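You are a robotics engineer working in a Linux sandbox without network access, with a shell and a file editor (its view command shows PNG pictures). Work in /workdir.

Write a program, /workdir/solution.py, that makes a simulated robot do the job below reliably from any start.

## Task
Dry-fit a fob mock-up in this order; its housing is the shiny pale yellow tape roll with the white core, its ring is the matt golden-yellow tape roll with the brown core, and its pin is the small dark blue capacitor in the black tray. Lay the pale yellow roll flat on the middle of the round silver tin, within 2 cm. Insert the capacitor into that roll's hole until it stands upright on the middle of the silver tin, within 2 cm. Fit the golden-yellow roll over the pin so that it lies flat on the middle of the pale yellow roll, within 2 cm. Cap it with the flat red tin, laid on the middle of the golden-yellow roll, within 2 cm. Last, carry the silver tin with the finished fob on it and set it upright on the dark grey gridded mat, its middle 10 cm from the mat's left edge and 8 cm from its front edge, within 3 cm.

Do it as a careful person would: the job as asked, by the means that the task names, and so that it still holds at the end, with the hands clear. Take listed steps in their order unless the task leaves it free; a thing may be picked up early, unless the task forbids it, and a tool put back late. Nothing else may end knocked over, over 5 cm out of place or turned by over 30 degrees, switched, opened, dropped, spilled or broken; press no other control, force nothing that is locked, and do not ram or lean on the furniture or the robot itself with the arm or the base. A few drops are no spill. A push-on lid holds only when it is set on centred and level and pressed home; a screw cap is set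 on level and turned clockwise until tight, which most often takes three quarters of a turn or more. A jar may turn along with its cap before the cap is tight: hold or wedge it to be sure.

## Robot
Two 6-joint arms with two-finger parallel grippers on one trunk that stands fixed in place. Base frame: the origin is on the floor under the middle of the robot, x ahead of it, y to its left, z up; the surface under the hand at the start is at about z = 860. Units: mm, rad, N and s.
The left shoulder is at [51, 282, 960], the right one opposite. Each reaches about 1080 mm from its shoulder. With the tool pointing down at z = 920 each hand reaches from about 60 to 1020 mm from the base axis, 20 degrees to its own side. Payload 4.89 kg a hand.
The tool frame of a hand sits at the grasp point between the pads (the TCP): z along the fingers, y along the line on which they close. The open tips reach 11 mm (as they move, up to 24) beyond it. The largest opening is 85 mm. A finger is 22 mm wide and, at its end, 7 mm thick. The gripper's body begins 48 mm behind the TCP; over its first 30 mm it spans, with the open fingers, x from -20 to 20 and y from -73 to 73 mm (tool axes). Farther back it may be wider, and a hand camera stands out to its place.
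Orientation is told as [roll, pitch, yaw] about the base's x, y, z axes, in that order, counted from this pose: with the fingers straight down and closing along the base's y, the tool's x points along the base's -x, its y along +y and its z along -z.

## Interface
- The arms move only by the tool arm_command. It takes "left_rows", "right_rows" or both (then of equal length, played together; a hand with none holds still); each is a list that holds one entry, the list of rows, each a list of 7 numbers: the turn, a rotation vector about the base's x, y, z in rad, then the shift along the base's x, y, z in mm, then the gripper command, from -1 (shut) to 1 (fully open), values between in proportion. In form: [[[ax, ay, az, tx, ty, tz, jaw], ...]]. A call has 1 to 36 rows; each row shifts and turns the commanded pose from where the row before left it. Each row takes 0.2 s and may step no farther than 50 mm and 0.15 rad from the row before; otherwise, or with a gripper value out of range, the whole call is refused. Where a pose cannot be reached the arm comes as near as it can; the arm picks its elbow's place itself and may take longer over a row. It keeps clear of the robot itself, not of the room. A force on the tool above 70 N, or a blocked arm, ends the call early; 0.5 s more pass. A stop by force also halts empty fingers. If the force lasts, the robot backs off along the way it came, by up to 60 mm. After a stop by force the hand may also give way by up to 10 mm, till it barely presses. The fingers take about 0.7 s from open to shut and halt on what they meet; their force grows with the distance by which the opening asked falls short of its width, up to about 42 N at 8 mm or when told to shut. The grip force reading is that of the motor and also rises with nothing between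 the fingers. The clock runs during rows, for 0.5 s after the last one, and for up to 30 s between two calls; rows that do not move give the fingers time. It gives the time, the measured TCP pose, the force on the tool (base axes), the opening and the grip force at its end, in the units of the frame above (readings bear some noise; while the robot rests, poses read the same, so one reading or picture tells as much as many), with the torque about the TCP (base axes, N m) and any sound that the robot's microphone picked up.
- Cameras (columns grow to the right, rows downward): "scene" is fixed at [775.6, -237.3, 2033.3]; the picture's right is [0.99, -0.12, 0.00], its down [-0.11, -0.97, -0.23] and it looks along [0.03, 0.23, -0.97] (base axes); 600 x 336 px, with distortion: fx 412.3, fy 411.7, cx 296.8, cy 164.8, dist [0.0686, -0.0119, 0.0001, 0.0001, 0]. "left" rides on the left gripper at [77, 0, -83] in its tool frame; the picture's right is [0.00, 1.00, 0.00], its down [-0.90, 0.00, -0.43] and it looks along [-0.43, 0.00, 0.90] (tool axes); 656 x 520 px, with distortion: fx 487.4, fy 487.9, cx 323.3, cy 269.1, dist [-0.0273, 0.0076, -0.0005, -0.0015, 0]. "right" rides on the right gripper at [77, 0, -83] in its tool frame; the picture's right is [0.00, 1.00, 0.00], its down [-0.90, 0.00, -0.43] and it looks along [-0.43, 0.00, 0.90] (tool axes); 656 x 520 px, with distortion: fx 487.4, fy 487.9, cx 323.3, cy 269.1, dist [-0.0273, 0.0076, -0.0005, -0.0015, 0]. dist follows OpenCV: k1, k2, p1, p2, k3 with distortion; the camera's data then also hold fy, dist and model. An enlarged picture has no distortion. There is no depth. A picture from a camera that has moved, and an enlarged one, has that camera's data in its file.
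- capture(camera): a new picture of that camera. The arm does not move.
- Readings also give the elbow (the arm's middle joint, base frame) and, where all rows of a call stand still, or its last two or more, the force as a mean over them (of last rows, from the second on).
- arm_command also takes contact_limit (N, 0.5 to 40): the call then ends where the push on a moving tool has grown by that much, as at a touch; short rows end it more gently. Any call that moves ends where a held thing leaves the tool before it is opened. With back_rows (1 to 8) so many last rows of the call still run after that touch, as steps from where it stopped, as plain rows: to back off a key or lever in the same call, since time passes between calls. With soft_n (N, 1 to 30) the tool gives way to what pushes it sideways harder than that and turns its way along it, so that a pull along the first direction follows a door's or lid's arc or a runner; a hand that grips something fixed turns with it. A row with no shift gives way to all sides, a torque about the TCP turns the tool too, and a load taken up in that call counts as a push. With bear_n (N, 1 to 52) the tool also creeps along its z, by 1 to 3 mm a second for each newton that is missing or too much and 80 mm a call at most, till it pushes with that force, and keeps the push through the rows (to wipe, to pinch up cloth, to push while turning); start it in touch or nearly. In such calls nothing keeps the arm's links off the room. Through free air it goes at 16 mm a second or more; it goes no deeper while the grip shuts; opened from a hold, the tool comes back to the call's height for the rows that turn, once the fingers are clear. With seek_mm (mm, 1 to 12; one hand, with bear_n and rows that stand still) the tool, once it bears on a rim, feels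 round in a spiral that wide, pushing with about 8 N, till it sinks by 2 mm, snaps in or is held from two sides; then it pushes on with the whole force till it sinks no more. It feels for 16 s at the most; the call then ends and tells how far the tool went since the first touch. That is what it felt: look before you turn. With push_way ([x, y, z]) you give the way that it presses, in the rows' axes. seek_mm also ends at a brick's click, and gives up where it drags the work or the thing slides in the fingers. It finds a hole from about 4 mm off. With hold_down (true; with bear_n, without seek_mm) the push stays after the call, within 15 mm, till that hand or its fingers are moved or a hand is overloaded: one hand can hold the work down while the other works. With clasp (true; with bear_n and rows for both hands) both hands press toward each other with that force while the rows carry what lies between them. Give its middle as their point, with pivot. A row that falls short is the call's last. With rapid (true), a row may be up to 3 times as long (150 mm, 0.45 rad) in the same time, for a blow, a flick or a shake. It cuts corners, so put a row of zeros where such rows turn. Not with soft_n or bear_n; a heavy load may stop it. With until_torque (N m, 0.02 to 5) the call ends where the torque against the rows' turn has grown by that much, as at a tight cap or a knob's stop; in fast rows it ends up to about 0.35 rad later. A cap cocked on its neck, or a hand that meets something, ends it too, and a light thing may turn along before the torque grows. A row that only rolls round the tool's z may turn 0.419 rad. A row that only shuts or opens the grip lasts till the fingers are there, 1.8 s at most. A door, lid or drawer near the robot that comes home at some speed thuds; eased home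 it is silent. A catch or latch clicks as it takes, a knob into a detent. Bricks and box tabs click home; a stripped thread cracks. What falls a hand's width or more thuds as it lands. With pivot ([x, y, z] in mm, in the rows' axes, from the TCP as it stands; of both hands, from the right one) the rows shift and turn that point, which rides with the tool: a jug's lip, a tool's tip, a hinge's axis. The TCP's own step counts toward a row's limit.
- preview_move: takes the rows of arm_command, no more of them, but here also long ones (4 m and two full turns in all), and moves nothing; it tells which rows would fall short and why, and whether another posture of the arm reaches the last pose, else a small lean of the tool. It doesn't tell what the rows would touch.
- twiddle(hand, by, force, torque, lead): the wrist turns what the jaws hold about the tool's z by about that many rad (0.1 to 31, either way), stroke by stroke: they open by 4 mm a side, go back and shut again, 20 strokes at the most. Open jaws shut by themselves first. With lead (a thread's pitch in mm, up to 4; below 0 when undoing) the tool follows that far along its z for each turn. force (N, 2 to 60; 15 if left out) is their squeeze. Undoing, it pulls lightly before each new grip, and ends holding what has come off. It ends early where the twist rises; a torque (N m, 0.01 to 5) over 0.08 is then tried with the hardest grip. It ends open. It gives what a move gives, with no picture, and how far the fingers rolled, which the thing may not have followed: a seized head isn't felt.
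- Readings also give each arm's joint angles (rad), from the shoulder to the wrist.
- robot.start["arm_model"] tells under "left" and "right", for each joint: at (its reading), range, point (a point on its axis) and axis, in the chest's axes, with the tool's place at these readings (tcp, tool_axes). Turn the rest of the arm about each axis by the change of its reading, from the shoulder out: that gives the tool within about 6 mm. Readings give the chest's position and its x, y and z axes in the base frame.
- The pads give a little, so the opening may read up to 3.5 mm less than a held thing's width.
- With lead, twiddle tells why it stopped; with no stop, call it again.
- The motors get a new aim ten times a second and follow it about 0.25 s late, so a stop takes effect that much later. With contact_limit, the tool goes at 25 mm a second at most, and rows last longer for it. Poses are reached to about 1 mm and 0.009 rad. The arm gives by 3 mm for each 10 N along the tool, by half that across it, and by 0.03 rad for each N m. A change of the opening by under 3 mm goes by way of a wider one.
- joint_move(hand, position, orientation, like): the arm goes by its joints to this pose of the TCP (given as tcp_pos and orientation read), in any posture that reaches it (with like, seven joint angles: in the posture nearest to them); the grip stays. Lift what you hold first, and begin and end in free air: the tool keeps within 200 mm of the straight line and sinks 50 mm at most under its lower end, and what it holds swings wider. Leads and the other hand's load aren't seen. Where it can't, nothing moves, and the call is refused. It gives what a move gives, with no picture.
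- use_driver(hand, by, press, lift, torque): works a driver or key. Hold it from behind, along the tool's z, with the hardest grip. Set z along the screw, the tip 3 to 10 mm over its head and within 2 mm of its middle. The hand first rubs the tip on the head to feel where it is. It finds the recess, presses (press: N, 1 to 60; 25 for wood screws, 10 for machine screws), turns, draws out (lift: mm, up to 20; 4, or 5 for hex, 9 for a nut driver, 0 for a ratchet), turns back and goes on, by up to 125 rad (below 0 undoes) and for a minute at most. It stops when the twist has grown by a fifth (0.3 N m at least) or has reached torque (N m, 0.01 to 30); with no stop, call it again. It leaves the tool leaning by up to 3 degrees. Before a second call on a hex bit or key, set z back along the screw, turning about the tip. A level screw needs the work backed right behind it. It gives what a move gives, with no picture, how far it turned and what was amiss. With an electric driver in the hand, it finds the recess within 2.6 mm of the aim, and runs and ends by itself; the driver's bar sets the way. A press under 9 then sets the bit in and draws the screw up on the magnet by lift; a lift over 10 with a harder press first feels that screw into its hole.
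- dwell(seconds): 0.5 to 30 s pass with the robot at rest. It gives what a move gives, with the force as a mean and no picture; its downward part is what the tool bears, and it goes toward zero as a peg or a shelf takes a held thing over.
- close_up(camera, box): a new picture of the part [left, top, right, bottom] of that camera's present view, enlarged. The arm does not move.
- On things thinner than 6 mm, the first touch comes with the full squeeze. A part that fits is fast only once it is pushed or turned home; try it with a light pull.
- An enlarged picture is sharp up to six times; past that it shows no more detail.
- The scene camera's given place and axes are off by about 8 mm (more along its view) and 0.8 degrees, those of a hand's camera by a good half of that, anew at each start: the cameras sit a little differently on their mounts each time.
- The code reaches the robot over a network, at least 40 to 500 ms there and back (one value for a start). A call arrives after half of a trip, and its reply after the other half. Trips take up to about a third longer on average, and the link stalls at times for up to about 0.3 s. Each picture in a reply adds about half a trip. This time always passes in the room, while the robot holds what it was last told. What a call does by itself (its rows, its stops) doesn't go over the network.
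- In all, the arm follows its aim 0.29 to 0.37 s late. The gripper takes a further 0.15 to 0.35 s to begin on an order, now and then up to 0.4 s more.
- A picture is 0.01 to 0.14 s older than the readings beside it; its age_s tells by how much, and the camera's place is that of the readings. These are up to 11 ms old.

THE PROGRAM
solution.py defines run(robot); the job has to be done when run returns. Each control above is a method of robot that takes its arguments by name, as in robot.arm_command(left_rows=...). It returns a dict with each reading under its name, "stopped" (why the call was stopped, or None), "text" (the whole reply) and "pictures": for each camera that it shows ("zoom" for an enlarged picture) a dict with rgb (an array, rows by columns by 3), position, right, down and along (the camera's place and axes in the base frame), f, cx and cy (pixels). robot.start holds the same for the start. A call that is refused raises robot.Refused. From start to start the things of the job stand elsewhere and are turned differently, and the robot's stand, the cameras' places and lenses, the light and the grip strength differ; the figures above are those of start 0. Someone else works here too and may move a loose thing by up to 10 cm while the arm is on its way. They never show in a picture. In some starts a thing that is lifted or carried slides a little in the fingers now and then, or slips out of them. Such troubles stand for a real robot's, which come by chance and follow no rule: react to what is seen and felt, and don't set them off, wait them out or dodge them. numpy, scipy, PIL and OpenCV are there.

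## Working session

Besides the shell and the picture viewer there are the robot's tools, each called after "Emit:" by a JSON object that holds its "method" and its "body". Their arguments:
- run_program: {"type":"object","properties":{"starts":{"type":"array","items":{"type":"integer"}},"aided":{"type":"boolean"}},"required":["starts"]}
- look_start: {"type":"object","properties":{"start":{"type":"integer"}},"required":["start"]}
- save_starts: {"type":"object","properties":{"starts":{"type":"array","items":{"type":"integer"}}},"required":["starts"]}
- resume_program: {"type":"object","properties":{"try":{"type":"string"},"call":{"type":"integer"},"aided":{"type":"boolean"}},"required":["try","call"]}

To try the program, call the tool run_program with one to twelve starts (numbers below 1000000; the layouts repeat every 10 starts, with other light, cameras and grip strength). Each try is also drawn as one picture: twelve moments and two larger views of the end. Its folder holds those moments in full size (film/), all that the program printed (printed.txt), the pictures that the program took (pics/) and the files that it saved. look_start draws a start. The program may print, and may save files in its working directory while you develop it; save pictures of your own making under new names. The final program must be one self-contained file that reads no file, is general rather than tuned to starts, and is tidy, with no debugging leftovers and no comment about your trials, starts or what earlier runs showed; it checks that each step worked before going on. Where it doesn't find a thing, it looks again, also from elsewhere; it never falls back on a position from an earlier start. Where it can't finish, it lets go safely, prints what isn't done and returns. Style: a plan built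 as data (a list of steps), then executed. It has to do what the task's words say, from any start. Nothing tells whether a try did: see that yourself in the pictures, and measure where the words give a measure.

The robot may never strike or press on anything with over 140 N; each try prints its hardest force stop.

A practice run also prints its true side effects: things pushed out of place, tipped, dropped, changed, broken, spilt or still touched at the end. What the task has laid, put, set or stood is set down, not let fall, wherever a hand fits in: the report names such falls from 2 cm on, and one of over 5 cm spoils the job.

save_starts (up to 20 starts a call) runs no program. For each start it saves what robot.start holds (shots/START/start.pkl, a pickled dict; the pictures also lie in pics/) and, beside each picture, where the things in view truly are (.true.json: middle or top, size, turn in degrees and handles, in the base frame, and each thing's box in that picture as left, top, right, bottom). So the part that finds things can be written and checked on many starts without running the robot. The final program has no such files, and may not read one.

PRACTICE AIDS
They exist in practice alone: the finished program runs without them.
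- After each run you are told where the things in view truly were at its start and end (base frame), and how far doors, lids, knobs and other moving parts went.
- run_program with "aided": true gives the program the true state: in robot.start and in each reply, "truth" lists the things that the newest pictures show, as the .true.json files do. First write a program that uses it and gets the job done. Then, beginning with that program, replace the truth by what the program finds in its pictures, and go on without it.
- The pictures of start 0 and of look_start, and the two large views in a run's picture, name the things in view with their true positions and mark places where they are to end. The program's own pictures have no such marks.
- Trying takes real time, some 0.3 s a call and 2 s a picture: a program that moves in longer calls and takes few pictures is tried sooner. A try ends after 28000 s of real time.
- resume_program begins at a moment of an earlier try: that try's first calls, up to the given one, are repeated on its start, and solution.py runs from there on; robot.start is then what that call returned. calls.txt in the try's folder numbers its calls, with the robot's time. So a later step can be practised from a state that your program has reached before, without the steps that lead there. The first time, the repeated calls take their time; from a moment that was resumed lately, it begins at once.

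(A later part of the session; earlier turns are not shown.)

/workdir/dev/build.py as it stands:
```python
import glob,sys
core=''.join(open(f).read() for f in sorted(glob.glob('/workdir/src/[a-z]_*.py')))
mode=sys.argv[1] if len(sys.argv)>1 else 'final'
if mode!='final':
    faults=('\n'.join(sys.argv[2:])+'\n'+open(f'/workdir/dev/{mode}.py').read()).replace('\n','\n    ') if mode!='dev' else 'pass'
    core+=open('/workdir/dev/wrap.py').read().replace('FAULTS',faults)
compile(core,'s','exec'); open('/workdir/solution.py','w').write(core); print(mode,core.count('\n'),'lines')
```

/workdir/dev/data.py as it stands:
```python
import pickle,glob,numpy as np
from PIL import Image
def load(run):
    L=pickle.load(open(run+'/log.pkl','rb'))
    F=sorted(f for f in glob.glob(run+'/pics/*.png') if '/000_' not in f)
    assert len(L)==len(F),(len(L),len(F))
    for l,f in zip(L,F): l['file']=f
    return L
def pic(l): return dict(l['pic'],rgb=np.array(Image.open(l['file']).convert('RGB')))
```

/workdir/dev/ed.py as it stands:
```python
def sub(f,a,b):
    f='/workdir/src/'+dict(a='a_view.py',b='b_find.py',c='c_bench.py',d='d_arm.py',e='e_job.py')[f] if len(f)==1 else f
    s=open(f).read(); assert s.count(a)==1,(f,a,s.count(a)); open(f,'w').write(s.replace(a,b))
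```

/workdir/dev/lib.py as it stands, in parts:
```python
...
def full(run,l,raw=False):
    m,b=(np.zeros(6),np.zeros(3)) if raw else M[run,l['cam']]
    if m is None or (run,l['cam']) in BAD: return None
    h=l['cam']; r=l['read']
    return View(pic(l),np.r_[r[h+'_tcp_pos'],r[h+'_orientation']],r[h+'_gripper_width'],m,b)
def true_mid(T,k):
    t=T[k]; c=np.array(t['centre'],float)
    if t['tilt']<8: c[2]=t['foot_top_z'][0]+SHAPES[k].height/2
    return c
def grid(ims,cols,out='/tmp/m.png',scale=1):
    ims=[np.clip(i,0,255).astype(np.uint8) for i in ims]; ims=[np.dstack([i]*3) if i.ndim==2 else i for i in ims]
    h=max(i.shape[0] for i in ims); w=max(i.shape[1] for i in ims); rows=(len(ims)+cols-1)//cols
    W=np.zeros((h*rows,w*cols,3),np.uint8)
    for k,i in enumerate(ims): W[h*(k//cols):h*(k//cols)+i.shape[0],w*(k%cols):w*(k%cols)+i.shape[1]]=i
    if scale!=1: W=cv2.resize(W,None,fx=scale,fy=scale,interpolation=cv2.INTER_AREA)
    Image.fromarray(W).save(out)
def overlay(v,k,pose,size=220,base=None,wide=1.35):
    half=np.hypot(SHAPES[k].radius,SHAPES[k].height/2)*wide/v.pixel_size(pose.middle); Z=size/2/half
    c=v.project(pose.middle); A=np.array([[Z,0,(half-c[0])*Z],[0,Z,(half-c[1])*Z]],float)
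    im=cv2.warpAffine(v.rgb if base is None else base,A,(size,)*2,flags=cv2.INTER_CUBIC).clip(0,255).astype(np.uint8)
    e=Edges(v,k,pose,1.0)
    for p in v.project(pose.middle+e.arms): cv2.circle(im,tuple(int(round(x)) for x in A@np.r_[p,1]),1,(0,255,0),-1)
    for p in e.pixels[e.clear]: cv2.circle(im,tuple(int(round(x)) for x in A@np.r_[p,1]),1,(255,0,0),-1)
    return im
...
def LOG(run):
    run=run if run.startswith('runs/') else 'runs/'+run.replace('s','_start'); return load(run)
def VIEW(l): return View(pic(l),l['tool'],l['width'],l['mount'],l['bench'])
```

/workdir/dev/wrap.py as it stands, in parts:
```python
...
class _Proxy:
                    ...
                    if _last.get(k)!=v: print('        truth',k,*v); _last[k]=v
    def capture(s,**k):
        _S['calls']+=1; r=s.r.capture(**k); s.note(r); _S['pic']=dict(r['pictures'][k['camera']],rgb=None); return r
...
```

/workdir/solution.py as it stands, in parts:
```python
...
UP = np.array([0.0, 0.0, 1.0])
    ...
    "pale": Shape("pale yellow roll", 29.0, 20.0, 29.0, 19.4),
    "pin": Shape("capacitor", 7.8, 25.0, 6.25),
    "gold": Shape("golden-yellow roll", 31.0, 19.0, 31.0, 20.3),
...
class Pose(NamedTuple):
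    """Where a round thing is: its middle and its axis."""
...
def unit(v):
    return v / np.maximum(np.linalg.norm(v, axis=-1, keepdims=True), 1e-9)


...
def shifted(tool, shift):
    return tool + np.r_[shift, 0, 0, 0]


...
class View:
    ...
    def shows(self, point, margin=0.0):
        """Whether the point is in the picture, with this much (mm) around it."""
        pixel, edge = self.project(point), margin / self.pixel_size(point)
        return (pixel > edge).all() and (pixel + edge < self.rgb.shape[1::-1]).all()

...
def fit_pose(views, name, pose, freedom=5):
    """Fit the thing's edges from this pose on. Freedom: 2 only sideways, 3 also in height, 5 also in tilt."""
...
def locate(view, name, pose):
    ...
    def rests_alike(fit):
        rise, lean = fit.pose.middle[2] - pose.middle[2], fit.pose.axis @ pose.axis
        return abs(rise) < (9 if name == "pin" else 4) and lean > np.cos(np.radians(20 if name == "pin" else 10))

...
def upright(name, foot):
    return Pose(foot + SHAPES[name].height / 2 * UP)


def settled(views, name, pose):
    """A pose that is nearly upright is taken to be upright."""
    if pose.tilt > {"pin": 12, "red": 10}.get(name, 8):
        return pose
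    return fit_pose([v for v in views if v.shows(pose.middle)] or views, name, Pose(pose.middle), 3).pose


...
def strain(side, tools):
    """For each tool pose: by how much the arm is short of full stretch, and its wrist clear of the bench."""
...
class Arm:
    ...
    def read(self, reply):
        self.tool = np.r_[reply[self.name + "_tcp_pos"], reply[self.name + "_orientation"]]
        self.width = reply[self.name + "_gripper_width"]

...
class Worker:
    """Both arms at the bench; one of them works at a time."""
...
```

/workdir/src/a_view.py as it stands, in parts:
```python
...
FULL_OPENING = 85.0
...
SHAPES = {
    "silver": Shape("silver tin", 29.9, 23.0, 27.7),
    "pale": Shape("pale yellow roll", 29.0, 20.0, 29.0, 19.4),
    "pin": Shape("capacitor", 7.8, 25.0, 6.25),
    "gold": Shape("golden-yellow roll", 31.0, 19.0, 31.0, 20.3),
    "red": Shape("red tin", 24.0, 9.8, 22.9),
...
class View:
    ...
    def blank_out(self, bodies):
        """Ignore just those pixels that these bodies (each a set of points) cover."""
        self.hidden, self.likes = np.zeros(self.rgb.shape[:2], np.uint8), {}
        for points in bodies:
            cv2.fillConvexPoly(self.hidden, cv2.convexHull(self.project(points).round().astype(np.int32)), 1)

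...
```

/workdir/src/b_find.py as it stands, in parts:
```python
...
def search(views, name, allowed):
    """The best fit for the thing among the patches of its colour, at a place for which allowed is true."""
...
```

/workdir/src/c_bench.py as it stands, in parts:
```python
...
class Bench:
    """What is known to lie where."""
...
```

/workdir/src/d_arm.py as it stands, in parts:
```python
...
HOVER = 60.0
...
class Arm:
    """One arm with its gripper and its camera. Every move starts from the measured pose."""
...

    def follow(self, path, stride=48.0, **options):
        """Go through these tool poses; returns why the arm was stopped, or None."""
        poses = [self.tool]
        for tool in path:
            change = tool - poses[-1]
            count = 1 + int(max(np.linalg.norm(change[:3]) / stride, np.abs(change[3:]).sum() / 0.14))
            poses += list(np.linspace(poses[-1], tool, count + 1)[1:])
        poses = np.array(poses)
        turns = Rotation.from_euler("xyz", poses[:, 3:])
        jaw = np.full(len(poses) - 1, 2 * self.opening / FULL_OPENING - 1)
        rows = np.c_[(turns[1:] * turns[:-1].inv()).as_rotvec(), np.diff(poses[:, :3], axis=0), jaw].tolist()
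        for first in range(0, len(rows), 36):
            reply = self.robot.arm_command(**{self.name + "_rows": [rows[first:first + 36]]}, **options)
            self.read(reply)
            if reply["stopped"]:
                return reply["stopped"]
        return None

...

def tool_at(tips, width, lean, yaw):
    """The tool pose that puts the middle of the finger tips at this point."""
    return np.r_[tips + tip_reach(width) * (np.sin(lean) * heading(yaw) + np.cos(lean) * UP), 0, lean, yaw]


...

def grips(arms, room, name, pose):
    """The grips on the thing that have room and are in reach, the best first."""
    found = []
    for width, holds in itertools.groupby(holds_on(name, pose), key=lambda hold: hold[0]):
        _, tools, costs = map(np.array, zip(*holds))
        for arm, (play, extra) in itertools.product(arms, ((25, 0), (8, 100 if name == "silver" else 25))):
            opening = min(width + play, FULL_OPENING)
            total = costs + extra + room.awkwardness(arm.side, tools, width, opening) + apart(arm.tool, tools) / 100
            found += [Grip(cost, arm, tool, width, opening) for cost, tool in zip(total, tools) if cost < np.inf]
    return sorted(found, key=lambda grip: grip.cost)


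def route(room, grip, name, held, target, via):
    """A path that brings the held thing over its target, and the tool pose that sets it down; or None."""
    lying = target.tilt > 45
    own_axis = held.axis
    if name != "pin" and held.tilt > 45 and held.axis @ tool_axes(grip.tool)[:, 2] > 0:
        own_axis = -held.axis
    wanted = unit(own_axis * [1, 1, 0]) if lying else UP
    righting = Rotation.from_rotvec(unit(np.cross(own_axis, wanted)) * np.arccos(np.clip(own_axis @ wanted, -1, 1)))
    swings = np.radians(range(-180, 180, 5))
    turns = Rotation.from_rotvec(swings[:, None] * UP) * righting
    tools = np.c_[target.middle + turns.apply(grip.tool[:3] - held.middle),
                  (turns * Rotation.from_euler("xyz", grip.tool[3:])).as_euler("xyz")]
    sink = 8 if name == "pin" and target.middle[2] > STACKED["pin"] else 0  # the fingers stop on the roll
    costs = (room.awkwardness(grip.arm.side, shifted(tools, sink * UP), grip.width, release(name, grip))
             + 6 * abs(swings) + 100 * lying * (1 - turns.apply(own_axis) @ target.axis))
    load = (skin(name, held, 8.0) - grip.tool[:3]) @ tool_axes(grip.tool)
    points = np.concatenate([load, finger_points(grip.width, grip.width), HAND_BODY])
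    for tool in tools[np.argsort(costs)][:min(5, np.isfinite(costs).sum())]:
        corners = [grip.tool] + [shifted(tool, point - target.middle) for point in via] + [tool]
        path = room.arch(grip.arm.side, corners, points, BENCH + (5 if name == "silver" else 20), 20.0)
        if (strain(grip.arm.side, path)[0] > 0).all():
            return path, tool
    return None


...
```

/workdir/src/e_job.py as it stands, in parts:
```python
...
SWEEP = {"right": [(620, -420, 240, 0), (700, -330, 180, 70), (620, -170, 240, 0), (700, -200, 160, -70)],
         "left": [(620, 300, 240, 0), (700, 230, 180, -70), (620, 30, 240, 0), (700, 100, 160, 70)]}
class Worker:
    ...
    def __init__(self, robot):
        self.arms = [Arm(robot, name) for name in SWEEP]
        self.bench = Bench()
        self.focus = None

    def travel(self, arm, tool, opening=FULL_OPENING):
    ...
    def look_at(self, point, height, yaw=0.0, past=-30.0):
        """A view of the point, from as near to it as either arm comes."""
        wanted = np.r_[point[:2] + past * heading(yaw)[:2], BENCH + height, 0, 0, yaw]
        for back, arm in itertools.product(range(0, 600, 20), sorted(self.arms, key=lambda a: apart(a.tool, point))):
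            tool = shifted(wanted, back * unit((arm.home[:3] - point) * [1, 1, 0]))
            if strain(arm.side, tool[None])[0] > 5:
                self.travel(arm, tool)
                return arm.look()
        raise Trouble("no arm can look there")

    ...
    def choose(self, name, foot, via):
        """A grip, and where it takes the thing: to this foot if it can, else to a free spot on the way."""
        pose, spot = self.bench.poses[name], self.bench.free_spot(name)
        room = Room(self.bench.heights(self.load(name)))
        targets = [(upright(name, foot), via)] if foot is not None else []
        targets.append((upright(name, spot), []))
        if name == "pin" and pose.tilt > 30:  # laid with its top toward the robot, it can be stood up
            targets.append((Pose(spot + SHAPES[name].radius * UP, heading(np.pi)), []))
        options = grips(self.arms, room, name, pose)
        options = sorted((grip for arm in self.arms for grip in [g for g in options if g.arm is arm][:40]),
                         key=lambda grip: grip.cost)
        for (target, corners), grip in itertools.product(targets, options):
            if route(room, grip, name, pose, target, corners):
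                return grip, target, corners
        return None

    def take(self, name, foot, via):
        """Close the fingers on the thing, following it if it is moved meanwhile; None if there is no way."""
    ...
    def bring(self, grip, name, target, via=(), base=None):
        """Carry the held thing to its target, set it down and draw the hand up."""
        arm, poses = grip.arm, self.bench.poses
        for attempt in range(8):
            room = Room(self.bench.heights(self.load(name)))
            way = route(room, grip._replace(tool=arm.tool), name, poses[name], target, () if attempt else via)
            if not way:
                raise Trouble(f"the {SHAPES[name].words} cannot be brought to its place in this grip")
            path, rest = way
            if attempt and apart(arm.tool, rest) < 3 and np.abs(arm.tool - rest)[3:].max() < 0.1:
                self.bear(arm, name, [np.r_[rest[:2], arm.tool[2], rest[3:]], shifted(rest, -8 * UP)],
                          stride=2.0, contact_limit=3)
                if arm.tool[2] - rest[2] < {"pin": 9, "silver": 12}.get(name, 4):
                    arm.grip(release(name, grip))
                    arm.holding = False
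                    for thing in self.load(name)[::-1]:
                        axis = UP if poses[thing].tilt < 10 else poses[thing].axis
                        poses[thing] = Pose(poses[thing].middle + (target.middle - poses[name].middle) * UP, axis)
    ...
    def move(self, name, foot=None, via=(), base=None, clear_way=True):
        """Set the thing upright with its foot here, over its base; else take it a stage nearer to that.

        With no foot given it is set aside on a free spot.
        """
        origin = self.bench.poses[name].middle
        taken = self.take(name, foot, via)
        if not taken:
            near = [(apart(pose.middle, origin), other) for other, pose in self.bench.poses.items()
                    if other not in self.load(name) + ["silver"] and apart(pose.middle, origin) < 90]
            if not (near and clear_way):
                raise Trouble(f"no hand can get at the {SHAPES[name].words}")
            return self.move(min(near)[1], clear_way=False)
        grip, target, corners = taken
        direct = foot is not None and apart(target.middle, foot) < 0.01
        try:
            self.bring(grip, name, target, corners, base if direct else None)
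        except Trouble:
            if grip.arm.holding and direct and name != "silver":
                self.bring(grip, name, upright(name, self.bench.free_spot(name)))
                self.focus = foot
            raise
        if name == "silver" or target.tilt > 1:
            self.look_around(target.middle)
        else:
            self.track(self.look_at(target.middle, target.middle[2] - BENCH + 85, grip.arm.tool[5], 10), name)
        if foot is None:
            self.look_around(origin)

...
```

View /tmp/m.png

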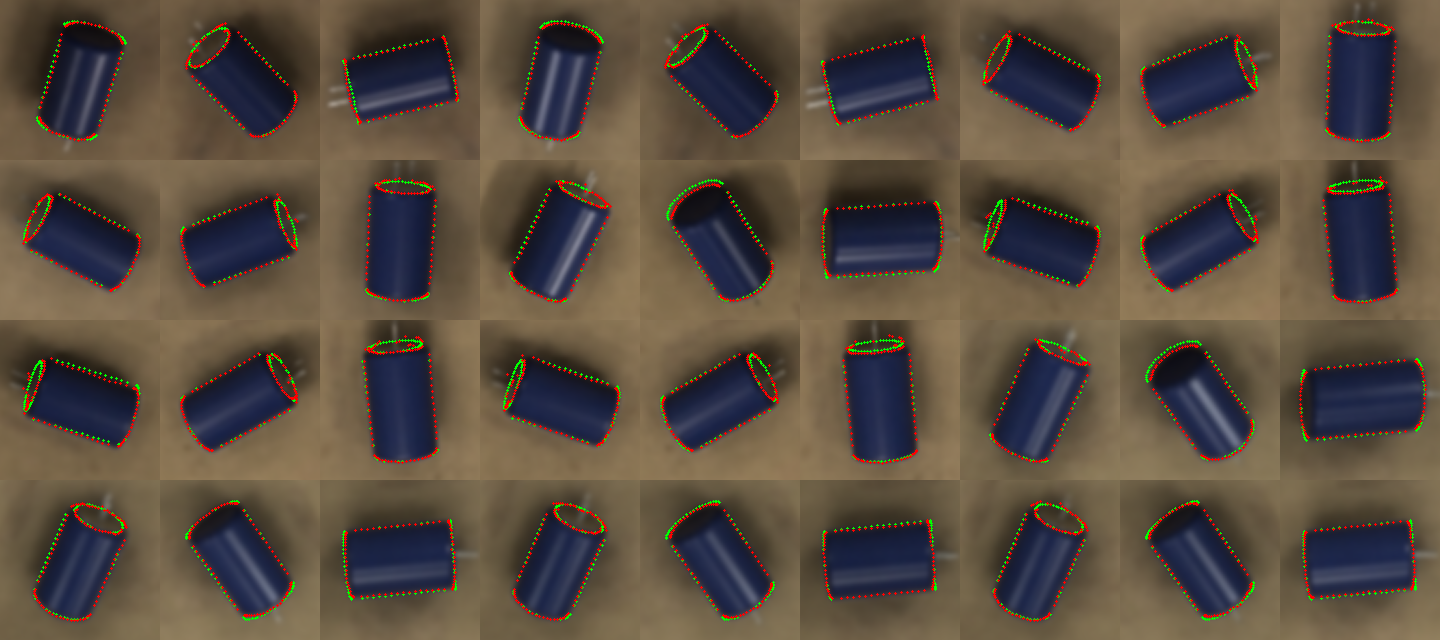

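```bash
cd /workdir && python3 - <<'EOF'
exec(open('dev/ed.py').read())
sub('a','7.8, 25.0, 6.25','7.6, 25.0, 6.25')
sub('b','abs(rise) < (9 if','abs(rise) < (11 if')
sub('c','''    """A pose that is nearly upright is taken to be upright."""
    if pose.tilt > {"pin": 12, "red": 10}.get(name, 8):
        return pose
    return fit_pose([v for v in views if v.shows(pose.middle)] or views, name, Pose(pose.middle), 3).pose
''','''    """A pose that is nearly upright is taken to be upright, and one that nearly lies, to lie."""
    error = {"pin": 12, "red": 10}.get(name, 8)
    if pose.tilt > error and abs(pose.tilt - 90) > error:
        return pose
    axis = UP if pose.tilt < 45 else unit(pose.axis * [1, 1, 0])
    return fit_pose([v for v in views if v.shows(pose.middle)] or views, name, Pose(pose.middle, axis), 3).pose
''')
EOF
sed -n 129,134p runs/013_start29/calls.txt | cut -c1-100; python3 dev/build.py final; cat >> solution.py <<'EOF'

def run(robot):
    w=Worker(robot); L,R=w.arms; print(L.tool.round(2),R.tool.round(2))
    def rows(p):
        p=np.array(p); t=Rotation.from_euler('xyz',p[:,3:]); return np.c_[(t[1:]*t[:-1].inv()).as_rotvec(),np.diff(p[:,:3],axis=0),np.ones(len(p)-1)].tolist()
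    for arm in (L,R):
      for xy in ((680,31),(650,-100),(770,-100)):
        o=''
        for yaw in range(-150,151,12):
            t=np.r_[xy,880,0,np.radians(66),np.radians(yaw)]; sp,wr=strain(arm.side,t[None])
            p=[arm.tool,arm.tool]+list(np.linspace(arm.tool,shifted(t,90*UP),8)[1:])+[t]; oth=R if arm is L else L
            r=robot.preview_move(**{arm.name+'_rows':[rows(p)],oth.name+'_rows':[rows([oth.tool]+[oth.home]*(len(p)-1))]})
            ok='every row is in reach' in r['text']; m=sp[0]>3 and wr[0]>0
            o+='.' if ok and m else 'x' if not ok and not m else 'o' if ok else 'F'
            if m and not ok and (yaw in (-126,126,-150,150) ) and xy[0]==680: print(arm.name,xy,yaw,r['text'][:400])
        print(arm.name,xy,o)
EOF
```

```text
129 231.5 s arm_command
130 235.6 s arm_command
131 235.6 s capture
132 245.6 s arm_command
133 245.7 s capture
134 247.7 s arm_command
final 1268 lines
```

Emit:
{"method": "resume_program", "body": {"try": "013_start29", "call": 131, "aided": true}}

```text
start 29: the program ran to its end; ended at 251 s after 156 calls; force stops 0; side effects: none; picture: runs/014_start29/film.png
truly, at the start (base frame, mm): heat tape roll middle [674.0, -194.0, 870.0], turned -107.0 degrees; alcohol pad tin middle [680.0, 31.0, 871.0], turned -5.0 degrees; capacitor middle [720.0, 230.0, 879.0], turned -90.0 degrees; insulating tape middle [580.0, -408.0, 869.0], turned 89.0 degrees; flux tin middle [700.0, -340.0, 864.0], turned -90.0 degrees; gridded bench mat middle [1044.0, -137.0, 861.0], turned -90.0 degrees; flux tin lid middle [700.0, -340.0, 867.0], turned -90.0 degrees; antistatic tray middle [720.0, 230.0, 871.0], turned -90.0 degrees; fine screwdriver middle [821.0, -576.0, 865.0], turned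 92.0 degrees; fine screwdriver middle [838.0, -580.0, 865.0], turned 90.0 degrees; fine screwdriver middle [855.0, -584.0, 865.0], turned 88.0 degrees; solder reel middle [892.0, -605.0, 873.0], turned -90.0 degrees; green test board middle [935.0, -535.0, 865.0], turned -86.0 degrees; card loader board middle [940.0, -263.0, 882.0], turned -88.0 degrees; disc hub middle [970.0, -253.0, 919.0], turned to -0.0 degrees (shut 0.0, open 360.0); printed drive tray middle [980.0, -255.0, 897.0], turned -90.0 degrees
truly, at the end (base frame, mm): heat tape roll middle [677.0, 32.0, 893.0], turned -107.0 degrees; alcohol pad tin middle [680.0, 31.0, 871.0], turned -6.0 degrees; insulating tape middle [676.0, 35.0, 912.0], turned 89.0 degrees; flux tin middle [674.0, 33.0, 926.0], turned -90.0 degrees; gridded bench mat middle [1044.0, -137.0, 861.0], turned -90.0 degrees; flux tin lid middle [674.0, 33.0, 929.0], turned -90.0 degrees; antistatic tray middle [720.0, 230.0, 871.0], turned -90.0 degrees; supply lead plug middle [888.0, 200.0, 863.0], turned -90.0 degrees; antistatic brush middle [840.0, 420.0, 868.0], turned 0.0 degrees; supply lead middle [966.0, 299.0, 863.0]; white lead plug middle [1024.0, 145.0, 865.0], turned -177.0 degrees; four-port controller board middle [926.0, -124.0, 882.0], turned -90.0 degrees; blue audio board middle [885.0, 482.0, 865.0], turned -98.0 degrees; printed fan bracket middle [1000.0, -101.0, 890.0], turned -94.0 degrees; voltage dial middle [1101.0, 302.0, 924.0], turned to 0.0 degrees (shut 0.0, open 240.0)
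truly, parts that move: disc hub turns from 0 (shut) to 360 (open) degrees: -0 at the start, -0 to -0 on the way, -0 at the end; voltage dial turns from 0 (shut) to 240 (open) degrees: 0 at the start, 0 to 0 on the way, 0 at the end
[ 431.1 -399.2 1099.8    0.     0.    -0. ] [ 710.8  162.3 1098.6    0.     0.    -0. ]
right (680, 31) xooooo....xxxxxxxxxxxx..Fx
right (650, -100) ooooo.......xxxxxxx....Fxx
right (770, -100) ooooo....xxxxxxxxxxxx..Fxo
left (680, 31) -126 left hand would fall short: row 9 (row 9: the arm would meet the robot's body; short by 86.0 mm and 0.017 rad; no clear posture reaches the last pose from here; it does with the tool turned by [0.07, 0.087, 0.244] rad about the base axes)
left (680, 31) xxF..xxxxxxxxxxo.....ooooo
left (650, -100) xFFFxxxxxxxxxxxx....ooooox
left (770, -100) xFFxxxxxxxxxxxxxxx..ooooox
```

```bash
cd /workdir && grep -B16 "red tin has slipped" runs/013_start29/out.txt | cut -c1-170; grep -A12 "^FAULT" runs/013_start29/out.txt | cut -c1-150 | head -9
```

```text
       fit_pose red () [ 700.3 -340.6  865. ] t1 e0.79 c0.96
       fit_pose red (2,) [ 700.6 -340.7  864.5] t0 e0.76 c0.96
    101 181.1 r 1 [701.6, -340.5, 886.3] [-0. -0.  0.] w 46.6 12.5 F [0.0, -1.3, 0.3] 
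        truth red [700.0, -341.0, 864.0] 0
        truth lid [700.0, -341.0, 867.0] 0
    102 182.4 r 3 [701.2, -340.1, 922.4] [-0. -0.  0.] w 46.6 0.0 F [0.3, -0.5, -0.5] 
        truth red [700.0, -340.0, 898.0] 2
        truth lid [700.0, -340.0, 901.0] 2
        truth red [700.0, -338.0, 871.0] 7
        truth lid [700.0, -338.0, 873.0] 7
      look 33
       locate_held red () [ 697.2 -340.8  887.6] t11 e0.42 c0.52
    104 183.6 r 19 [701.2, -339.7, 922.4] [-0. -0.  0.] w 42.6 0.1 F [-0.1, -0.2, 0.7] stopped in row 2 (right hand): the held thing left the tool;
        truth red [700.0, -339.0, 864.0] 0
        truth lid [700.0, -339.0, 867.0] 0
      look 34
Trouble: the red tin has slipped out of the fingers
FAULT pin 0.05
    47 88.3 l 2 [712.7, 194.7, 939.3] [-0. -0. -0.] w 28.4 0.1 F [1.4, -0.1, 0.2] 
        truth pin [718.0, 226.0, 879.0] 0
    48 89.3 l 1 [711.9, 194.7, 962.8] [-0. -0. -0.] w 28.4 0.0 F [-0.2, -0.9, -0.2] 
    49 90.8 l 1 [711.9, 194.6, 963.2] [-0. -0. -0.] w 0.2 32.9 F [-0.2, -0.9, -0.4] 
      look 16
Trouble: the capacitor has slipped out of the fingers
    51 92.5 l 1 [711.9, 194.6, 963.2] [-0. -0. -0.] w 20.2 0.0 F [0.5, 0.2, -0.1] 
    52 93.7 l 2 [712.5, 194.7, 989.3] [-0. -0. -0.] w 20.2 0.0 F [0.2, 0.5, 0.4] 
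```

```bash
cd /workdir && ls runs | tail -5 && grep -n "7.6, 25.0" src/a_view.py && grep -n "nearly lies" src/c_bench.py && grep -n "preview" src/*.py; sed -n 1,20p src/e_job.py | head -5; grep -n "def " src/e_job.py | wc -l
```

```text
013_start27
013_start28
013_start29
013_start30
014_start29
41:    "pin": Shape("capacitor", 7.6, 25.0, 6.25),
95:    """A pose that is nearly upright is taken to be upright, and one that nearly lies, to lie."""


# ---------------------------------------------------------------------------- looking and handling

# Overlapping views of the bench within reach, for each hand: x, y, height over the bench, yaw in degrees.
24
```

```bash
cd /workdir && python3 - <<'EOF'
exec(open('dev/ed.py').read())
sub('d','''    def follow(self, path, stride=48.0, **options):
''','''    def rows(self, path):
        """The command rows that lead through these tool poses, one row each."""
        poses = np.array([self.tool, *path])
        turns = Rotation.from_euler("xyz", poses[:, 3:])
        jaw = np.full(len(path), 2 * self.opening / FULL_OPENING - 1)
        return np.c_[(turns[1:] * turns[:-1].inv()).as_rotvec(), np.diff(poses[:, :3], axis=0), jaw].tolist()

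    def follow(self, path, stride=48.0, **options):
''')
sub('d','''        poses = np.array(poses)
        turns = Rotation.from_euler("xyz", poses[:, 3:])
        jaw = np.full(len(poses) - 1, 2 * self.opening / FULL_OPENING - 1)
        rows = np.c_[(turns[1:] * turns[:-1].inv()).as_rotvec(), np.diff(poses[:, :3], axis=0), jaw].tolist()
''','''        rows = self.rows(poses[1:])
''')
sub('d','''def tool_at(''','''class Route(NamedTuple):
    """A path that brings a held thing over its target, and the tool pose that sets it down."""
    cost: float
    path: np.ndarray
    rest: np.ndarray


def tool_at(''')
sub('d','''    """A path that brings the held thing over its target, and the tool pose that sets it down; or None."""''','''    """The best route, by way of these points, for a thing in this grip; None if there is none."""''')
sub('d','''    for tool in tools[np.argsort(costs)][:min(5, np.isfinite(costs).sum())]:
''','''    best = np.argsort(costs)[:min(5, np.isfinite(costs).sum())]
    for cost, tool in zip(costs[best], tools[best]):
''')
sub('d','''            return path, tool
''','''            return Route(cost, path, tool)
''')
sub('e','''        self.arms = [Arm(robot, name) for name in SWEEP]
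        self.bench = Bench()
        self.focus = None
''','''        self.robot, self.bench = robot, Bench()
        self.arms = [Arm(robot, name) for name in SWEEP]
        self.focus, self.last_grip = None, None
        self.failed_grips = {name: [] for name in SHAPES}

    def in_reach(self, arm, path):
        """Whether the arm can go through these tool poses once the other one has made way."""
        path = np.array([*np.linspace(arm.tool, path[0], 8), *path])
        path = path[np.linspace(0, len(path) - 1, min(len(path), 36)).round().astype(int)]
        rows = {a.name + "_rows": [a.rows(path if a is arm else [a.home] * len(path))] for a in self.arms}
        try:
            return "fall short" not in self.robot.preview_move(**rows)["text"]
        except self.robot.Refused:
            return False
''')
sub('e','''            if strain(arm.side, tool[None])[0] > 5:
''','''            if strain(arm.side, tool[None])[0] > 5 and self.in_reach(arm, [tool]):
''')
sub('e','''        options = grips(self.arms, room, name, pose)
        options = sorted((grip for arm in self.arms for grip in [g for g in options if g.arm is arm][:40]),
                         key=lambda grip: grip.cost)
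        for (target, corners), grip in itertools.product(targets, options):
            if route(room, grip, name, pose, target, corners):
                return grip, target, corners
        return None
''','''        options = [grip for arm in self.arms for grip in grips(arm, room, name, pose, self.failed_grips[name])[:40]]
        for target, corners in targets:
            ways = [(grip, route(room, grip, name, pose, target, corners)) for grip in options]
            for grip, way in sorted((pair for pair in ways if pair[1]), key=lambda pair: pair[0].cost + pair[1].cost):
                if self.in_reach(grip.arm, [shifted(grip.tool, 1.5 * HOVER * UP), grip.tool, *way.path, way.rest]):
                    self.last_grip = grip
                    return grip, target, corners
        return None
''')
sub('d','''def grips(arms, room, name, pose):
    """The grips on the thing that have room and are in reach, the best first."""''','''def grips(arm, room, name, pose, failed):
    """The arm's grips on the thing that have room and are in reach, the best first; failed ones count as worse."""''')
sub('d','''        for arm, (play, extra) in itertools.product(arms, ((25, 0), (8, 100 if name == "silver" else 25))):
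''','''        costs = costs + sum(20 * (abs(tools - f.tool)[:, 3:].max(1) < 0.2) for f in failed if f.arm is arm)
        for play, extra in ((25, 0), (8, 100 if name == "silver" else 25)):
''')
sub('e','''            path, rest = way
''','''            _, path, rest = way
''')
sub('e','''        taken = self.take(name, foot, via)
''','''        try:
            taken = self.take(name, foot, via)
        except Trouble:
            self.failed_grips[name].append(self.last_grip)
            raise
''')
sub('dev/wrap.py','''    def capture(s,**k):''','''    def preview_move(s,**k):
        _S['calls']+=1; r=s.r.preview_move(**k)
        if 'every row' not in r['text']: print('     preview',r['text'][:150])
        return r
    def capture(s,**k):''')
EOF
python3 dev/build.py drop "VICTIMS=['pin']" "FRAC=(0.0,1.0)"
```

```text
drop 1373 lines
```

Emit:
{"method": "run_program", "body": {"starts": [27,28,29], "aided": true}}

```text
start 27: the program ran to its end; ended at 330 s after 216 calls; force stops 0; side effects: none; picture: runs/015_start27/film.png
truly, at the start (base frame, mm): heat tape roll middle [661.0, -10.0, 870.0], turned 63.0 degrees; alcohol pad tin middle [774.0, -107.0, 871.0], turned 55.0 degrees; capacitor middle [770.0, 230.0, 879.0], turned -90.0 degrees; insulating tape middle [628.0, -211.0, 869.0], turned -74.0 degrees; flux tin middle [750.0, -340.0, 864.0], turned -90.0 degrees; gridded bench mat middle [1094.0, -137.0, 861.0], turned -90.0 degrees; flux tin lid middle [750.0, -340.0, 867.0], turned -90.0 degrees; antistatic tray middle [770.0, 230.0, 871.0], turned -90.0 degrees
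truly, at the end (base frame, mm): heat tape roll middle [952.0, 64.0, 895.0], turned 74.0 degrees; alcohol pad tin middle [952.0, 62.0, 873.0], turned 65.0 degrees; insulating tape middle [952.0, 63.0, 914.0], turned -64.0 degrees; flux tin middle [952.0, 63.0, 928.0], turned -80.0 degrees; gridded bench mat middle [1094.0, -137.0, 861.0], turned -90.0 degrees; antistatic tray middle [770.0, 230.0, 871.0], turned -90.0 degrees
truly, parts that move: disc hub turns from 0 (shut) to 360 (open) degrees: -0 at the start, -0 to -0 on the way, -0 at the end; fan rotor turns from 0 (shut) to 360 (open) degrees: 0 at the start, 0 to 0 on the way, 0 at the end; voltage dial turns from 0 (shut) to 240 (open) degrees: 0 at the start, 0 to 0 on the way, 0 at the end; reset lever turns from 0 (shut) to 22 (open) degrees: -0 at the start, -0 to -0 on the way, -0 at the end; fan push switch slides from 0 (shut) to 3 (open) mm: -0 at the start, -0 to -0 on the way, -0 at the end
solution.py:1344: UserWarning: Gimbal lock detected. Setting third angle to zero since it is not possible to uniquely determine all angles.
  t=time.process_time(); r=ch(w,name,*a); print('  CHOOSE',name,r and (r[0].arm.name,f'cost {r[0].cost:.0f} {r[0].tool[:3]} {np.degrees(r[0].tool[3:])} open {r[0].opening:.0f} ->',show(r[1])),f'{time.process_time()-t:.1f}s'); return r
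FAULT pin 0.61
Trouble: the capacitor has slipped out of the fingers
Trouble: the red tin has slipped out of the fingers
All steps are done.

start 28: the program ran to its end; ended at 265 s after 171 calls; force stops 0; side effects: none; picture: runs/015_start28/film.png
truly, at the start (base frame, mm): heat tape roll middle [562.0, -305.0, 870.0], turned -14.0 degrees; alcohol pad tin middle [647.0, -102.0, 871.0], turned 109.0 degrees; capacitor middle [670.0, 230.0, 879.0], turned -90.0 degrees; insulating tape middle [662.0, -441.0, 869.0], turned -103.0 degrees; flux tin middle [650.0, -340.0, 864.0], turned -90.0 degrees; gridded bench mat middle [994.0, -137.0, 861.0], turned -90.0 degrees; antistatic tray middle [670.0, 230.0, 871.0], turned -90.0 degrees; flux tin lid middle [650.0, -340.0, 867.0], turned -90.0 degrees; supply lead plug middle [838.0, 200.0, 863.0], turned -90.0 degrees; fine screwdriver middle [771.0, -576.0, 865.0], turned 92.0 degrees; fine screwdriver middle [788.0, -580.0, 865.0], turned 90.0 degrees; fine screwdriver middle [805.0, -584.0, 865.0], turned 88.0 degrees; antistatic brush middle [790.0, 420.0, 868.0], turned 0.0 degrees; solder reel middle [842.0, -605.0, 873.0], turned -90.0 degrees; green test board middle [885.0, -535.0, 865.0], turned -86.0 degrees
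truly, at the end (base frame, mm): heat tape roll middle [851.0, 63.0, 895.0], turned -9.0 degrees; alcohol pad tin middle [852.0, 66.0, 873.0], turned 114.0 degrees; insulating tape middle [852.0, 62.0, 914.0], turned -98.0 degrees; flux tin middle [852.0, 62.0, 928.0], turned -85.0 degrees; gridded bench mat middle [994.0, -137.0, 861.0], turned -90.0 degrees; antistatic tray middle [670.0, 230.0, 871.0], turned -90.0 degrees
truly, parts that move: disc hub turns from 0 (shut) to 360 (open) degrees: -0 at the start, -0 to -0 on the way, -0 at the end; fan rotor turns from 0 (shut) to 360 (open) degrees: 0 at the start, 0 to 0 on the way, 0 at the end; reset lever turns from 0 (shut) to 22 (open) degrees: -0 at the start, -0 to -0 on the way, -0 at the end; fan push switch slides from 0 (shut) to 3 (open) mm: -0 at the start, -0 to -0 on the way, -0 at the end
FAULT pin 0.66
Trouble: the capacitor has slipped out of the fingers
All steps are done.

start 29: the program ran to its end; ended at 574 s after 370 calls; force stops 0; side effects: none; picture: runs/015_start29/film.png
truly, at the start (base frame, mm): heat tape roll middle [674.0, -194.0, 870.0], turned -107.0 degrees; alcohol pad tin middle [680.0, 31.0, 871.0], turned -5.0 degrees; capacitor middle [720.0, 230.0, 879.0], turned -90.0 degrees; insulating tape middle [580.0, -408.0, 869.0], turned 89.0 degrees; flux tin middle [700.0, -340.0, 864.0], turned -90.0 degrees; gridded bench mat middle [1044.0, -137.0, 861.0], turned -90.0 degrees; flux tin lid middle [700.0, -340.0, 867.0], turned -90.0 degrees; antistatic tray middle [720.0, 230.0, 871.0], turned -90.0 degrees; fine screwdriver middle [821.0, -576.0, 865.0], turned 92.0 degrees; fine screwdriver middle [838.0, -580.0, 865.0], turned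 90.0 degrees; fine screwdriver middle [855.0, -584.0, 865.0], turned 88.0 degrees; solder reel middle [892.0, -605.0, 873.0], turned -90.0 degrees; green test board middle [935.0, -535.0, 865.0], turned -86.0 degrees; card loader board middle [940.0, -263.0, 882.0], turned -88.0 degrees; disc hub middle [970.0, -253.0, 919.0], turned to -0.0 degrees (shut 0.0, open 360.0); printed drive tray middle [980.0, -255.0, 897.0], turned -90.0 degrees
truly, at the end (base frame, mm): heat tape roll middle [901.0, 60.0, 895.0], turned 91.0 degrees; alcohol pad tin middle [901.0, 58.0, 873.0], turned -171.0 degrees; insulating tape middle [900.0, 59.0, 914.0], turned -79.0 degrees; flux tin middle [900.0, 59.0, 928.0], turned 127.0 degrees; gridded bench mat middle [1044.0, -137.0, 861.0], turned -90.0 degrees; cleaning cloth middle [668.0, 568.0, 861.0], its own corners [[582.0, 643.0, 861.0], [593.0, 486.0, 861.0], [750.0, 495.0, 861.0], [739.0, 652.0, 861.0]], 100% lying open; antistatic tray middle [720.0, 230.0, 871.0], turned -90.0 degrees
truly, parts that move: disc hub turns from 0 (shut) to 360 (open) degrees: -0 at the start, -0 to -0 on the way, -0 at the end; reset lever turns from 0 (shut) to 22 (open) degrees: -0 at the start, -0 to -0 on the way, -0 at the end; voltage dial turns from 0 (shut) to 240 (open) degrees: 0 at the start, 0 to 0 on the way, 0 at the end; fan push switch slides from 0 (shut) to 3 (open) mm: -0 at the start, -0 to -0 on the way, -0 at the end; output button slides from 0 (shut) to 2 (open) mm: -0 at the start, -0 to -0 on the way, -0 at the end; bench supply power switch turns from -12 (shut) to 12 (open) degrees: -12 at the start, -12 to -12 on the way, -12 at the end; fan rotor turns from 0 (shut) to 360 (open) degrees: 0 at the start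, 0 to 0 on the way, 0 at the end
FAULT pin 0.05
Trouble: the capacitor has slipped out of the fingers
Trouble: the silver tin or the fob on it has shifted in the fingers
Trouble: the red tin has slipped out of the fingers
Trouble: the capacitor is not seen where it should be
Trouble: the capacitor is not seen where it should be
All steps are done.
```

```bash
cd /workdir; for s in 27 28 29; do echo == $s; grep -E "CHOOSE|^Trouble|preview" runs/015_start$s/out.txt | cut -c1-135; done; grep -B26 -m1 "shifted in the fingers" runs/015_start29/out.txt | grep -v "truth lid" | cut -c1-130
```

```text
== 27
  CHOOSE pale ('right', 'cost 5 [661.1 -10.1 883.5] [0. 0. 0.] open 83 ->', '[ 773.2 -106.9  893. ] t0') 0.7s
  CHOOSE pin ('left', 'cost 24 [764.4 229.5 904.7] [  0. -12.   0.] open 40 ->', '[ 774.3 -106.1  895.5] t0') 0.5s
Trouble: the capacitor has slipped out of the fingers
  CHOOSE pin ('left', 'cost 126 [782.1  44.7 888.2] [   0.   -30.  -104.7] open 40 ->', '[708.   50.  872.5] t0') 1.0s
  CHOOSE pin ('right', 'cost 5 [708.4  49.2 901.2] [0. 0. 0.] open 40 ->', '[ 774.8 -105.9  895.5] t0') 0.6s
  CHOOSE gold ('right', 'cost 2 [ 627.4 -211.2  882.2] [0. 0. 0.] open 85 ->', '[ 774.3 -105.7  912.6] t0') 0.7s
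  CHOOSE red ('right', 'cost 2 [ 749.5 -340.3  886.3] [0. 0. 0.] open 71 ->', '[ 774.2 -106.1  927. ] t0') 0.4s
Trouble: the red tin has slipped out of the fingers
  CHOOSE red ('right', 'cost 1 [ 758.6 -242.3  886.3] [0. 0. 0.] open 71 ->', '[ 774.1 -105.8  927.4] t0') 0.4s
     preview left hand would fall short: row 4, 5 (row 4: joint 3 at its end (1 is at the shoulder); short by 19.0 mm and 0.105 rad; an
     preview left hand would fall short: row 4, 5, 6 (row 4: joint 3 at its end (1 is at the shoulder); short by 26.0 mm and 0.157 rad;
     preview left hand would fall short: row 4, 5, 6, 7 (row 4: joint 3 at its end (1 is at the shoulder); short by 31.0 mm and 0.175 r
  CHOOSE silver ('left', 'cost -161 [774.2 -97.7 879.8] [ 0. 66. 84.] open 85 ->', '[950.   62.  873.5] t0') 2.4s
     preview left hand would fall short: row 2, 3, 4, 5, 6, 7, 8, 9 (row 2: joint 3 at its end (1 is at the shoulder); short by 9.0 mm 
     preview left hand would fall short: row 2, 3, 4, 5, 6, 7, 8, 9 (row 2: joint 3 at its end (1 is at the shoulder); short by 10.0 mm
     preview left hand would fall short: row 2, 3, 4, 5, 6, 7, 8, 9 (row 2: joint 3 at its end (1 is at the shoulder); short by 11.0 mm
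     preview left hand would fall short: row 2, 3, 4, 5, 6, 7, 8, 9 (row 2: joint 3 at its end (1 is at the shoulder); short by 12.0 mm
     preview left hand would fall short: row 2, 3, 4, 5, 6, 7, 8, 9 (row 2: joint 3 at its end (1 is at the shoulder); short by 11.0 mm
     preview left hand would fall short: row 2, 3, 4, 5, 6, 7, 8, 9 (row 2: joint 3 at its end (1 is at the shoulder); short by 13.0 mm
== 28
  CHOOSE pale ('right', 'cost 2 [ 562.6 -305.3  883.2] [0. 0. 0.] open 83 ->', '[ 646.8 -103.   893. ] t0') 0.6s
  CHOOSE pin ('left', 'cost 3 [670.4 230.3 905.2] [0. 0. 0.] open 40 ->', '[ 646.9 -103.3  895.5] t0') 0.6s
Trouble: the capacitor has slipped out of the fingers
  CHOOSE pin ('left', 'cost 0 [654.7   5.7 900.9] [0. 0. 0.] open 40 ->', '[ 646.7 -102.6  895.5] t0') 0.6s
  CHOOSE gold ('right', 'cost 2 [ 662.5 -440.9  881.8] [0. 0. 0.] open 85 ->', '[ 647.  -102.7  912.5] t0') 0.4s
  CHOOSE red ('right', 'cost 2 [ 650.6 -340.   886.2] [0. 0. 0.] open 71 ->', '[ 647.9 -106.4  926.9] t0') 0.5s
  CHOOSE silver ('left', 'cost -169 [649.7 -97.3 879.8] [ 0. 66. 72.] open 85 ->', '[850.   62.  873.5] t0') 2.0s
     preview left hand would fall short: row 2, 3, 4, 5, 6, 7, 8, 9 (row 2: joint 3 at its end (1 is at the shoulder); short by 5.0 mm 
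     preview left hand would fall short: row 2, 3, 4, 5, 6, 7, 8, 9 (row 2: joint 3 at its end (1 is at the shoulder); short by 5.0 mm 
     preview left hand would fall short: row 2, 3, 4, 5, 6, 7, 8, 9 (row 2: joint 3 at its end (1 is at the shoulder); short by 5.0 mm 
     preview left hand would fall short: row 2, 3, 4, 5, 6, 7, 8, 9 (row 2: joint 3 at its end (1 is at the shoulder); short by 6.0 mm 
     preview left hand would fall short: row 2, 3, 4, 5, 6, 7, 8, 9 (row 2: joint 3 at its end (1 is at the shoulder); short by 6.0 mm 
== 29
  CHOOSE pale ('right', 'cost 3 [ 674.  -194.2  883.2] [0. 0. 0.] open 83 ->', '[679.3  31.2 893. ] t0') 0.6s
  CHOOSE pin ('left', 'cost 3 [719.6 230.3 905. ] [0. 0. 0.] open 40 ->', '[678.1  31.4 895.5] t0') 0.6s
Trouble: the capacitor has slipped out of the fingers
  CHOOSE pin ('left', 'cost 0 [718.1 225.3 904.7] [0. 0. 0.] open 40 ->', '[676.9  34.6 895.5] t0') 0.6s
  CHOOSE gold ('right', 'cost 2 [ 580.  -408.3  881.9] [0. 0. 0.] open 85 ->', '[677.8  34.6 914.7] t0') 0.6s
  CHOOSE red ('right', 'cost 4 [ 700.2 -340.2  886.3] [0. 0. 0.] open 71 ->', '[676.8  32.9 929.1] t0') 0.4s
     preview left hand would fall short: row 7, 8 (row 7: the arm would meet the robot's body; short by 49.0 mm and 0.0 rad; another po
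  CHOOSE silver ('left', 'cost -170 [675.1  20.1 879.8] [   0.   66. -120.] open 85 ->', '[900.   62.  873.5] t0') 2.8s
Trouble: the silver tin or the fob on it has shifted in the fingers
     preview left hand would fall short: row 3, 4, 5, 6, 7, 8 (row 3: joint 3 at its end (1 is at the shoulder); short by 7.0 mm and 0.
     preview left hand would fall short: row 3, 4, 5, 6, 7 (row 3: joint 3 at its end (1 is at the shoulder); short by 9.0 mm and 0.367
  CHOOSE red ('left', 'cost 0 [759.6  53.3 948.5] [0. 0. 0.] open 71 ->', '[738.  -40.  864.9] t0') 0.5s
Trouble: the red tin has slipped out of the fingers
  CHOOSE red ('left', 'cost 0 [759.2  53.  948. ] [0. 0. 0.] open 71 ->', '[738.  -40.  864.9] t0') 0.6s
  CHOOSE gold ('left', 'cost 0 [759.5  53.6 924.7] [0. 0. 0.] open 85 ->', '[666.   74.  869.5] t0') 0.6s
  CHOOSE pin ('left', 'cost 33 [980.9 133.5 907. ] [  0.  -36.   14.6] open 40 ->', '[650.  -20.  872.5] t0') 0.4s
Trouble: the capacitor is not seen where it should be
     preview left hand would fall short: row 2, 3, 4, 5, 6, 7, 8 (row 2: joint 3 at its end (1 is at the shoulder); short by 12.0 mm an
     preview left hand would fall short: row 2, 3, 4, 5, 6, 7, 8 (row 2: joint 3 at its end (1 is at the shoulder); short by 13.0 mm an
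     preview left hand would fall short: row 2, 3, 4, 5, 6, 7, 8 (row 2: joint 3 at its end (1 is at the shoulder); short by 12.0 mm an
  CHOOSE pin ('left', 'cost 39 [931.8  41.9 913.2] [  0. -36. -68.] open 40 ->', '[650.  -20.  872.5] t0') 0.5s
Trouble: the capacitor is not seen where it should be
  CHOOSE gold ('left', 'cost 2 [665.6  75.4 881.5] [0. 0. 0.] open 85 ->', '[758.8  51.9 912.2] t0') 0.6s
  CHOOSE red ('left', 'cost 4 [735.9 -41.1 887.2] [ 0.  0. 30.] open 71 ->', '[759.5  52.8 926.6] t0') 0.5s
  CHOOSE silver ('left', 'cost -155 [763.1  61.3 880.8] [ 0. 60. 66.] open 85 ->', '[900.   62.  873.5] t0') 6.4s
     preview left hand would fall short: row 2, 3, 4, 5, 6, 7, 8, 9 (row 2: joint 3 at its end (1 is at the shoulder); short by 6.0 mm 
     preview left hand would fall short: row 2, 3, 4, 5, 6, 7, 8, 9 (row 2: joint 3 at its end (1 is at the shoulder); short by 6.0 mm 
     preview left hand would fall short: row 2, 3, 4, 5, 6, 7, 8, 9 (row 2: joint 3 at its end (1 is at the shoulder); short by 6.0 mm 
     preview left hand would fall short: row 2, 3, 4, 5, 6, 7, 8, 9 (row 2: joint 3 at its end (1 is at the shoulder); short by 7.0 mm 
     preview left hand would fall short: row 2, 3, 4, 5, 6, 7, 8, 9 (row 2: joint 3 at its end (1 is at the shoulder); short by 8.0 mm 
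     preview left hand would fall short: row 2, 3, 4, 5, 6, 7, 8, 9 (row 2: joint 3 at its end (1 is at the shoulder); short by 9.0 mm 
    156 241.4 l 4 [707.4, 81.4, 908.9] [ 1. 66. 36.] w 59.2 36.9 F [0.8, -0.6, -1.3] 
        truth pale [697.0, 73.0, 922.0] 1
        truth silver [695.0, 73.0, 900.0] 1
        truth gold [696.0, 72.0, 941.0] 1
        truth red [696.0, 73.0, 955.0] 1
      look 49
       locate_held red (3,) [696.4  73.9 956. ] t0 e0.77 c0.94
    158 243.6 l 6 [759.9, 60.7, 899.6] [ 0. 66. 50.] w 59.2 37.7 F [0.2, 0.3, -1.1] 
        truth pale [751.0, 50.0, 912.0] 1
        truth silver [750.0, 49.0, 891.0] 1
        truth gold [751.0, 49.0, 932.0] 1
        truth red [750.0, 50.0, 946.0] 1
        truth red [750.0, 50.0, 945.0] 1
      look 50
       locate_held red (3,) [750.1  49.9 946. ] t0 e0.81 c0.85
    160 244.9 l 2 [766.2, 65.2, 899.7] [ 0. 66. 63.] w 59.2 37.1 F [0.5, -0.8, -0.9] 
        truth pale [759.0, 53.0, 913.0] 1
        truth silver [759.0, 51.0, 891.0] 1
        truth gold [759.0, 52.0, 932.0] 1
        truth red [758.0, 53.0, 946.0] 1
        truth pale [759.0, 53.0, 912.0] 1
      look 51
       locate_held red (3,) [760.4  53.2 947.6] t0 e0.38 c0.68
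Trouble: the silver tin or the fob on it has shifted in the fingers
```

```bash
cd /workdir && grep -E "search pin|look [0-9]" runs/015_start29/out.txt | tr -s ' ' | tr '\n' ';' | sed 's/ look //g' | cut -c1-1200; cat > /tmp/p.py <<'EOF'
exec(open('/workdir/dev/lib.py').read())
import re
L=LOG('015s29'); ims=[]
for n in (50,51):
    v=VIEW(L[n]); v.blank_out([]); f=fit_pose([v],'red',Pose(true_mid(L[n]['truth'],'red')),3); print(f); ims.append(overlay(v,'red',f.pose,330,wide=1.8))
looks=[]
for t in open('runs/015_start29/out.txt'):
    m=re.match(r'\s+look (\d+)',t)
    if m: looks.append(int(m[1]))
    m=re.search(r'search pin \(\) \[(.*)\]',t)
    if m and looks[-1]>55 and len(ims)<8:
        p=Pose(np.array(m[1].split(),float)); V=[VIEW(L[i]) for i in looks[-3:]]
        if len(ims)==2: ims+=[overlay(v,'pin',Pose(true_mid(L[looks[-1]]['truth'],'pin')),330,wide=3) for v in V]
        V=[v for v in V if v.shows(p.middle)]
        if V: ims.append(overlay(V[-1],'pin',p,330,wide=3))
grid(ims,4)
EOF
python3 /tmp/p.py
```

```text
0;1;2;3;4;5;6;7; search pin () [719.6 230.4 876.1] t1 e0.95 c0.64;8;9;10;11;12;13;14;15;16;17;18;19; search pin () [718.1 225.4 876. ] t1 e0.88 c0.84;20;21;22;23;24;25;26;27;28;29;30;31;32;33;34;35;36;37;38;39;40;41;42;43;44;45;46;47;48;49;50;51;52;53;54; search pin () [941. 1.1 872.4] t46 e0.74 c0.80; search pin () [911.3 132. 862.7] t47 e0.68 c0.73;55;56;57;58;59;60;61; search pin () [993. 136.6 889.9] t51 e0.80 c0.90;62;63;64;65;66;67;68;69; search pin () [757.9 50.2 895. ] t2 e0.79 c0.70;70;71;72;73;74;75;76;77;78; search pin () [758. 50. 895.1] t1 e0.85 c0.79;79; search pin () [940.8 117.5 933.2] t46 e0.72 c0.89;80;81;82; search pin () [936.4 30.4 896.1] t51 e0.82 c0.87;83; search pin () [ 961.1 -113.8 884.2] t68 e0.68 c0.88;84;85;86; search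 pin () [758.3 50. 894.9] t1 e0.82 c0.65;87;88;89;90;91;92;93;94;95;96;97;98;99;100;101;102;103;104;105;106;107;108; search pin () [965.1 124.9 880.9] t47 e0.72 c0.67;
Fit(pose=Pose(middle=array([749.34,  49.  , 944.94]), axis=array([0., 0., 1.])), edges=np.float64(0.8051948051948054), colours=np.float64(0.8538323227170703))
Fit(pose=Pose(middle=array([757.05,  52.12, 945.23]), axis=array([0., 0., 1.])), edges=np.float64(0.8051948051948054), colours=np.float64(0.8403642600567266))
```

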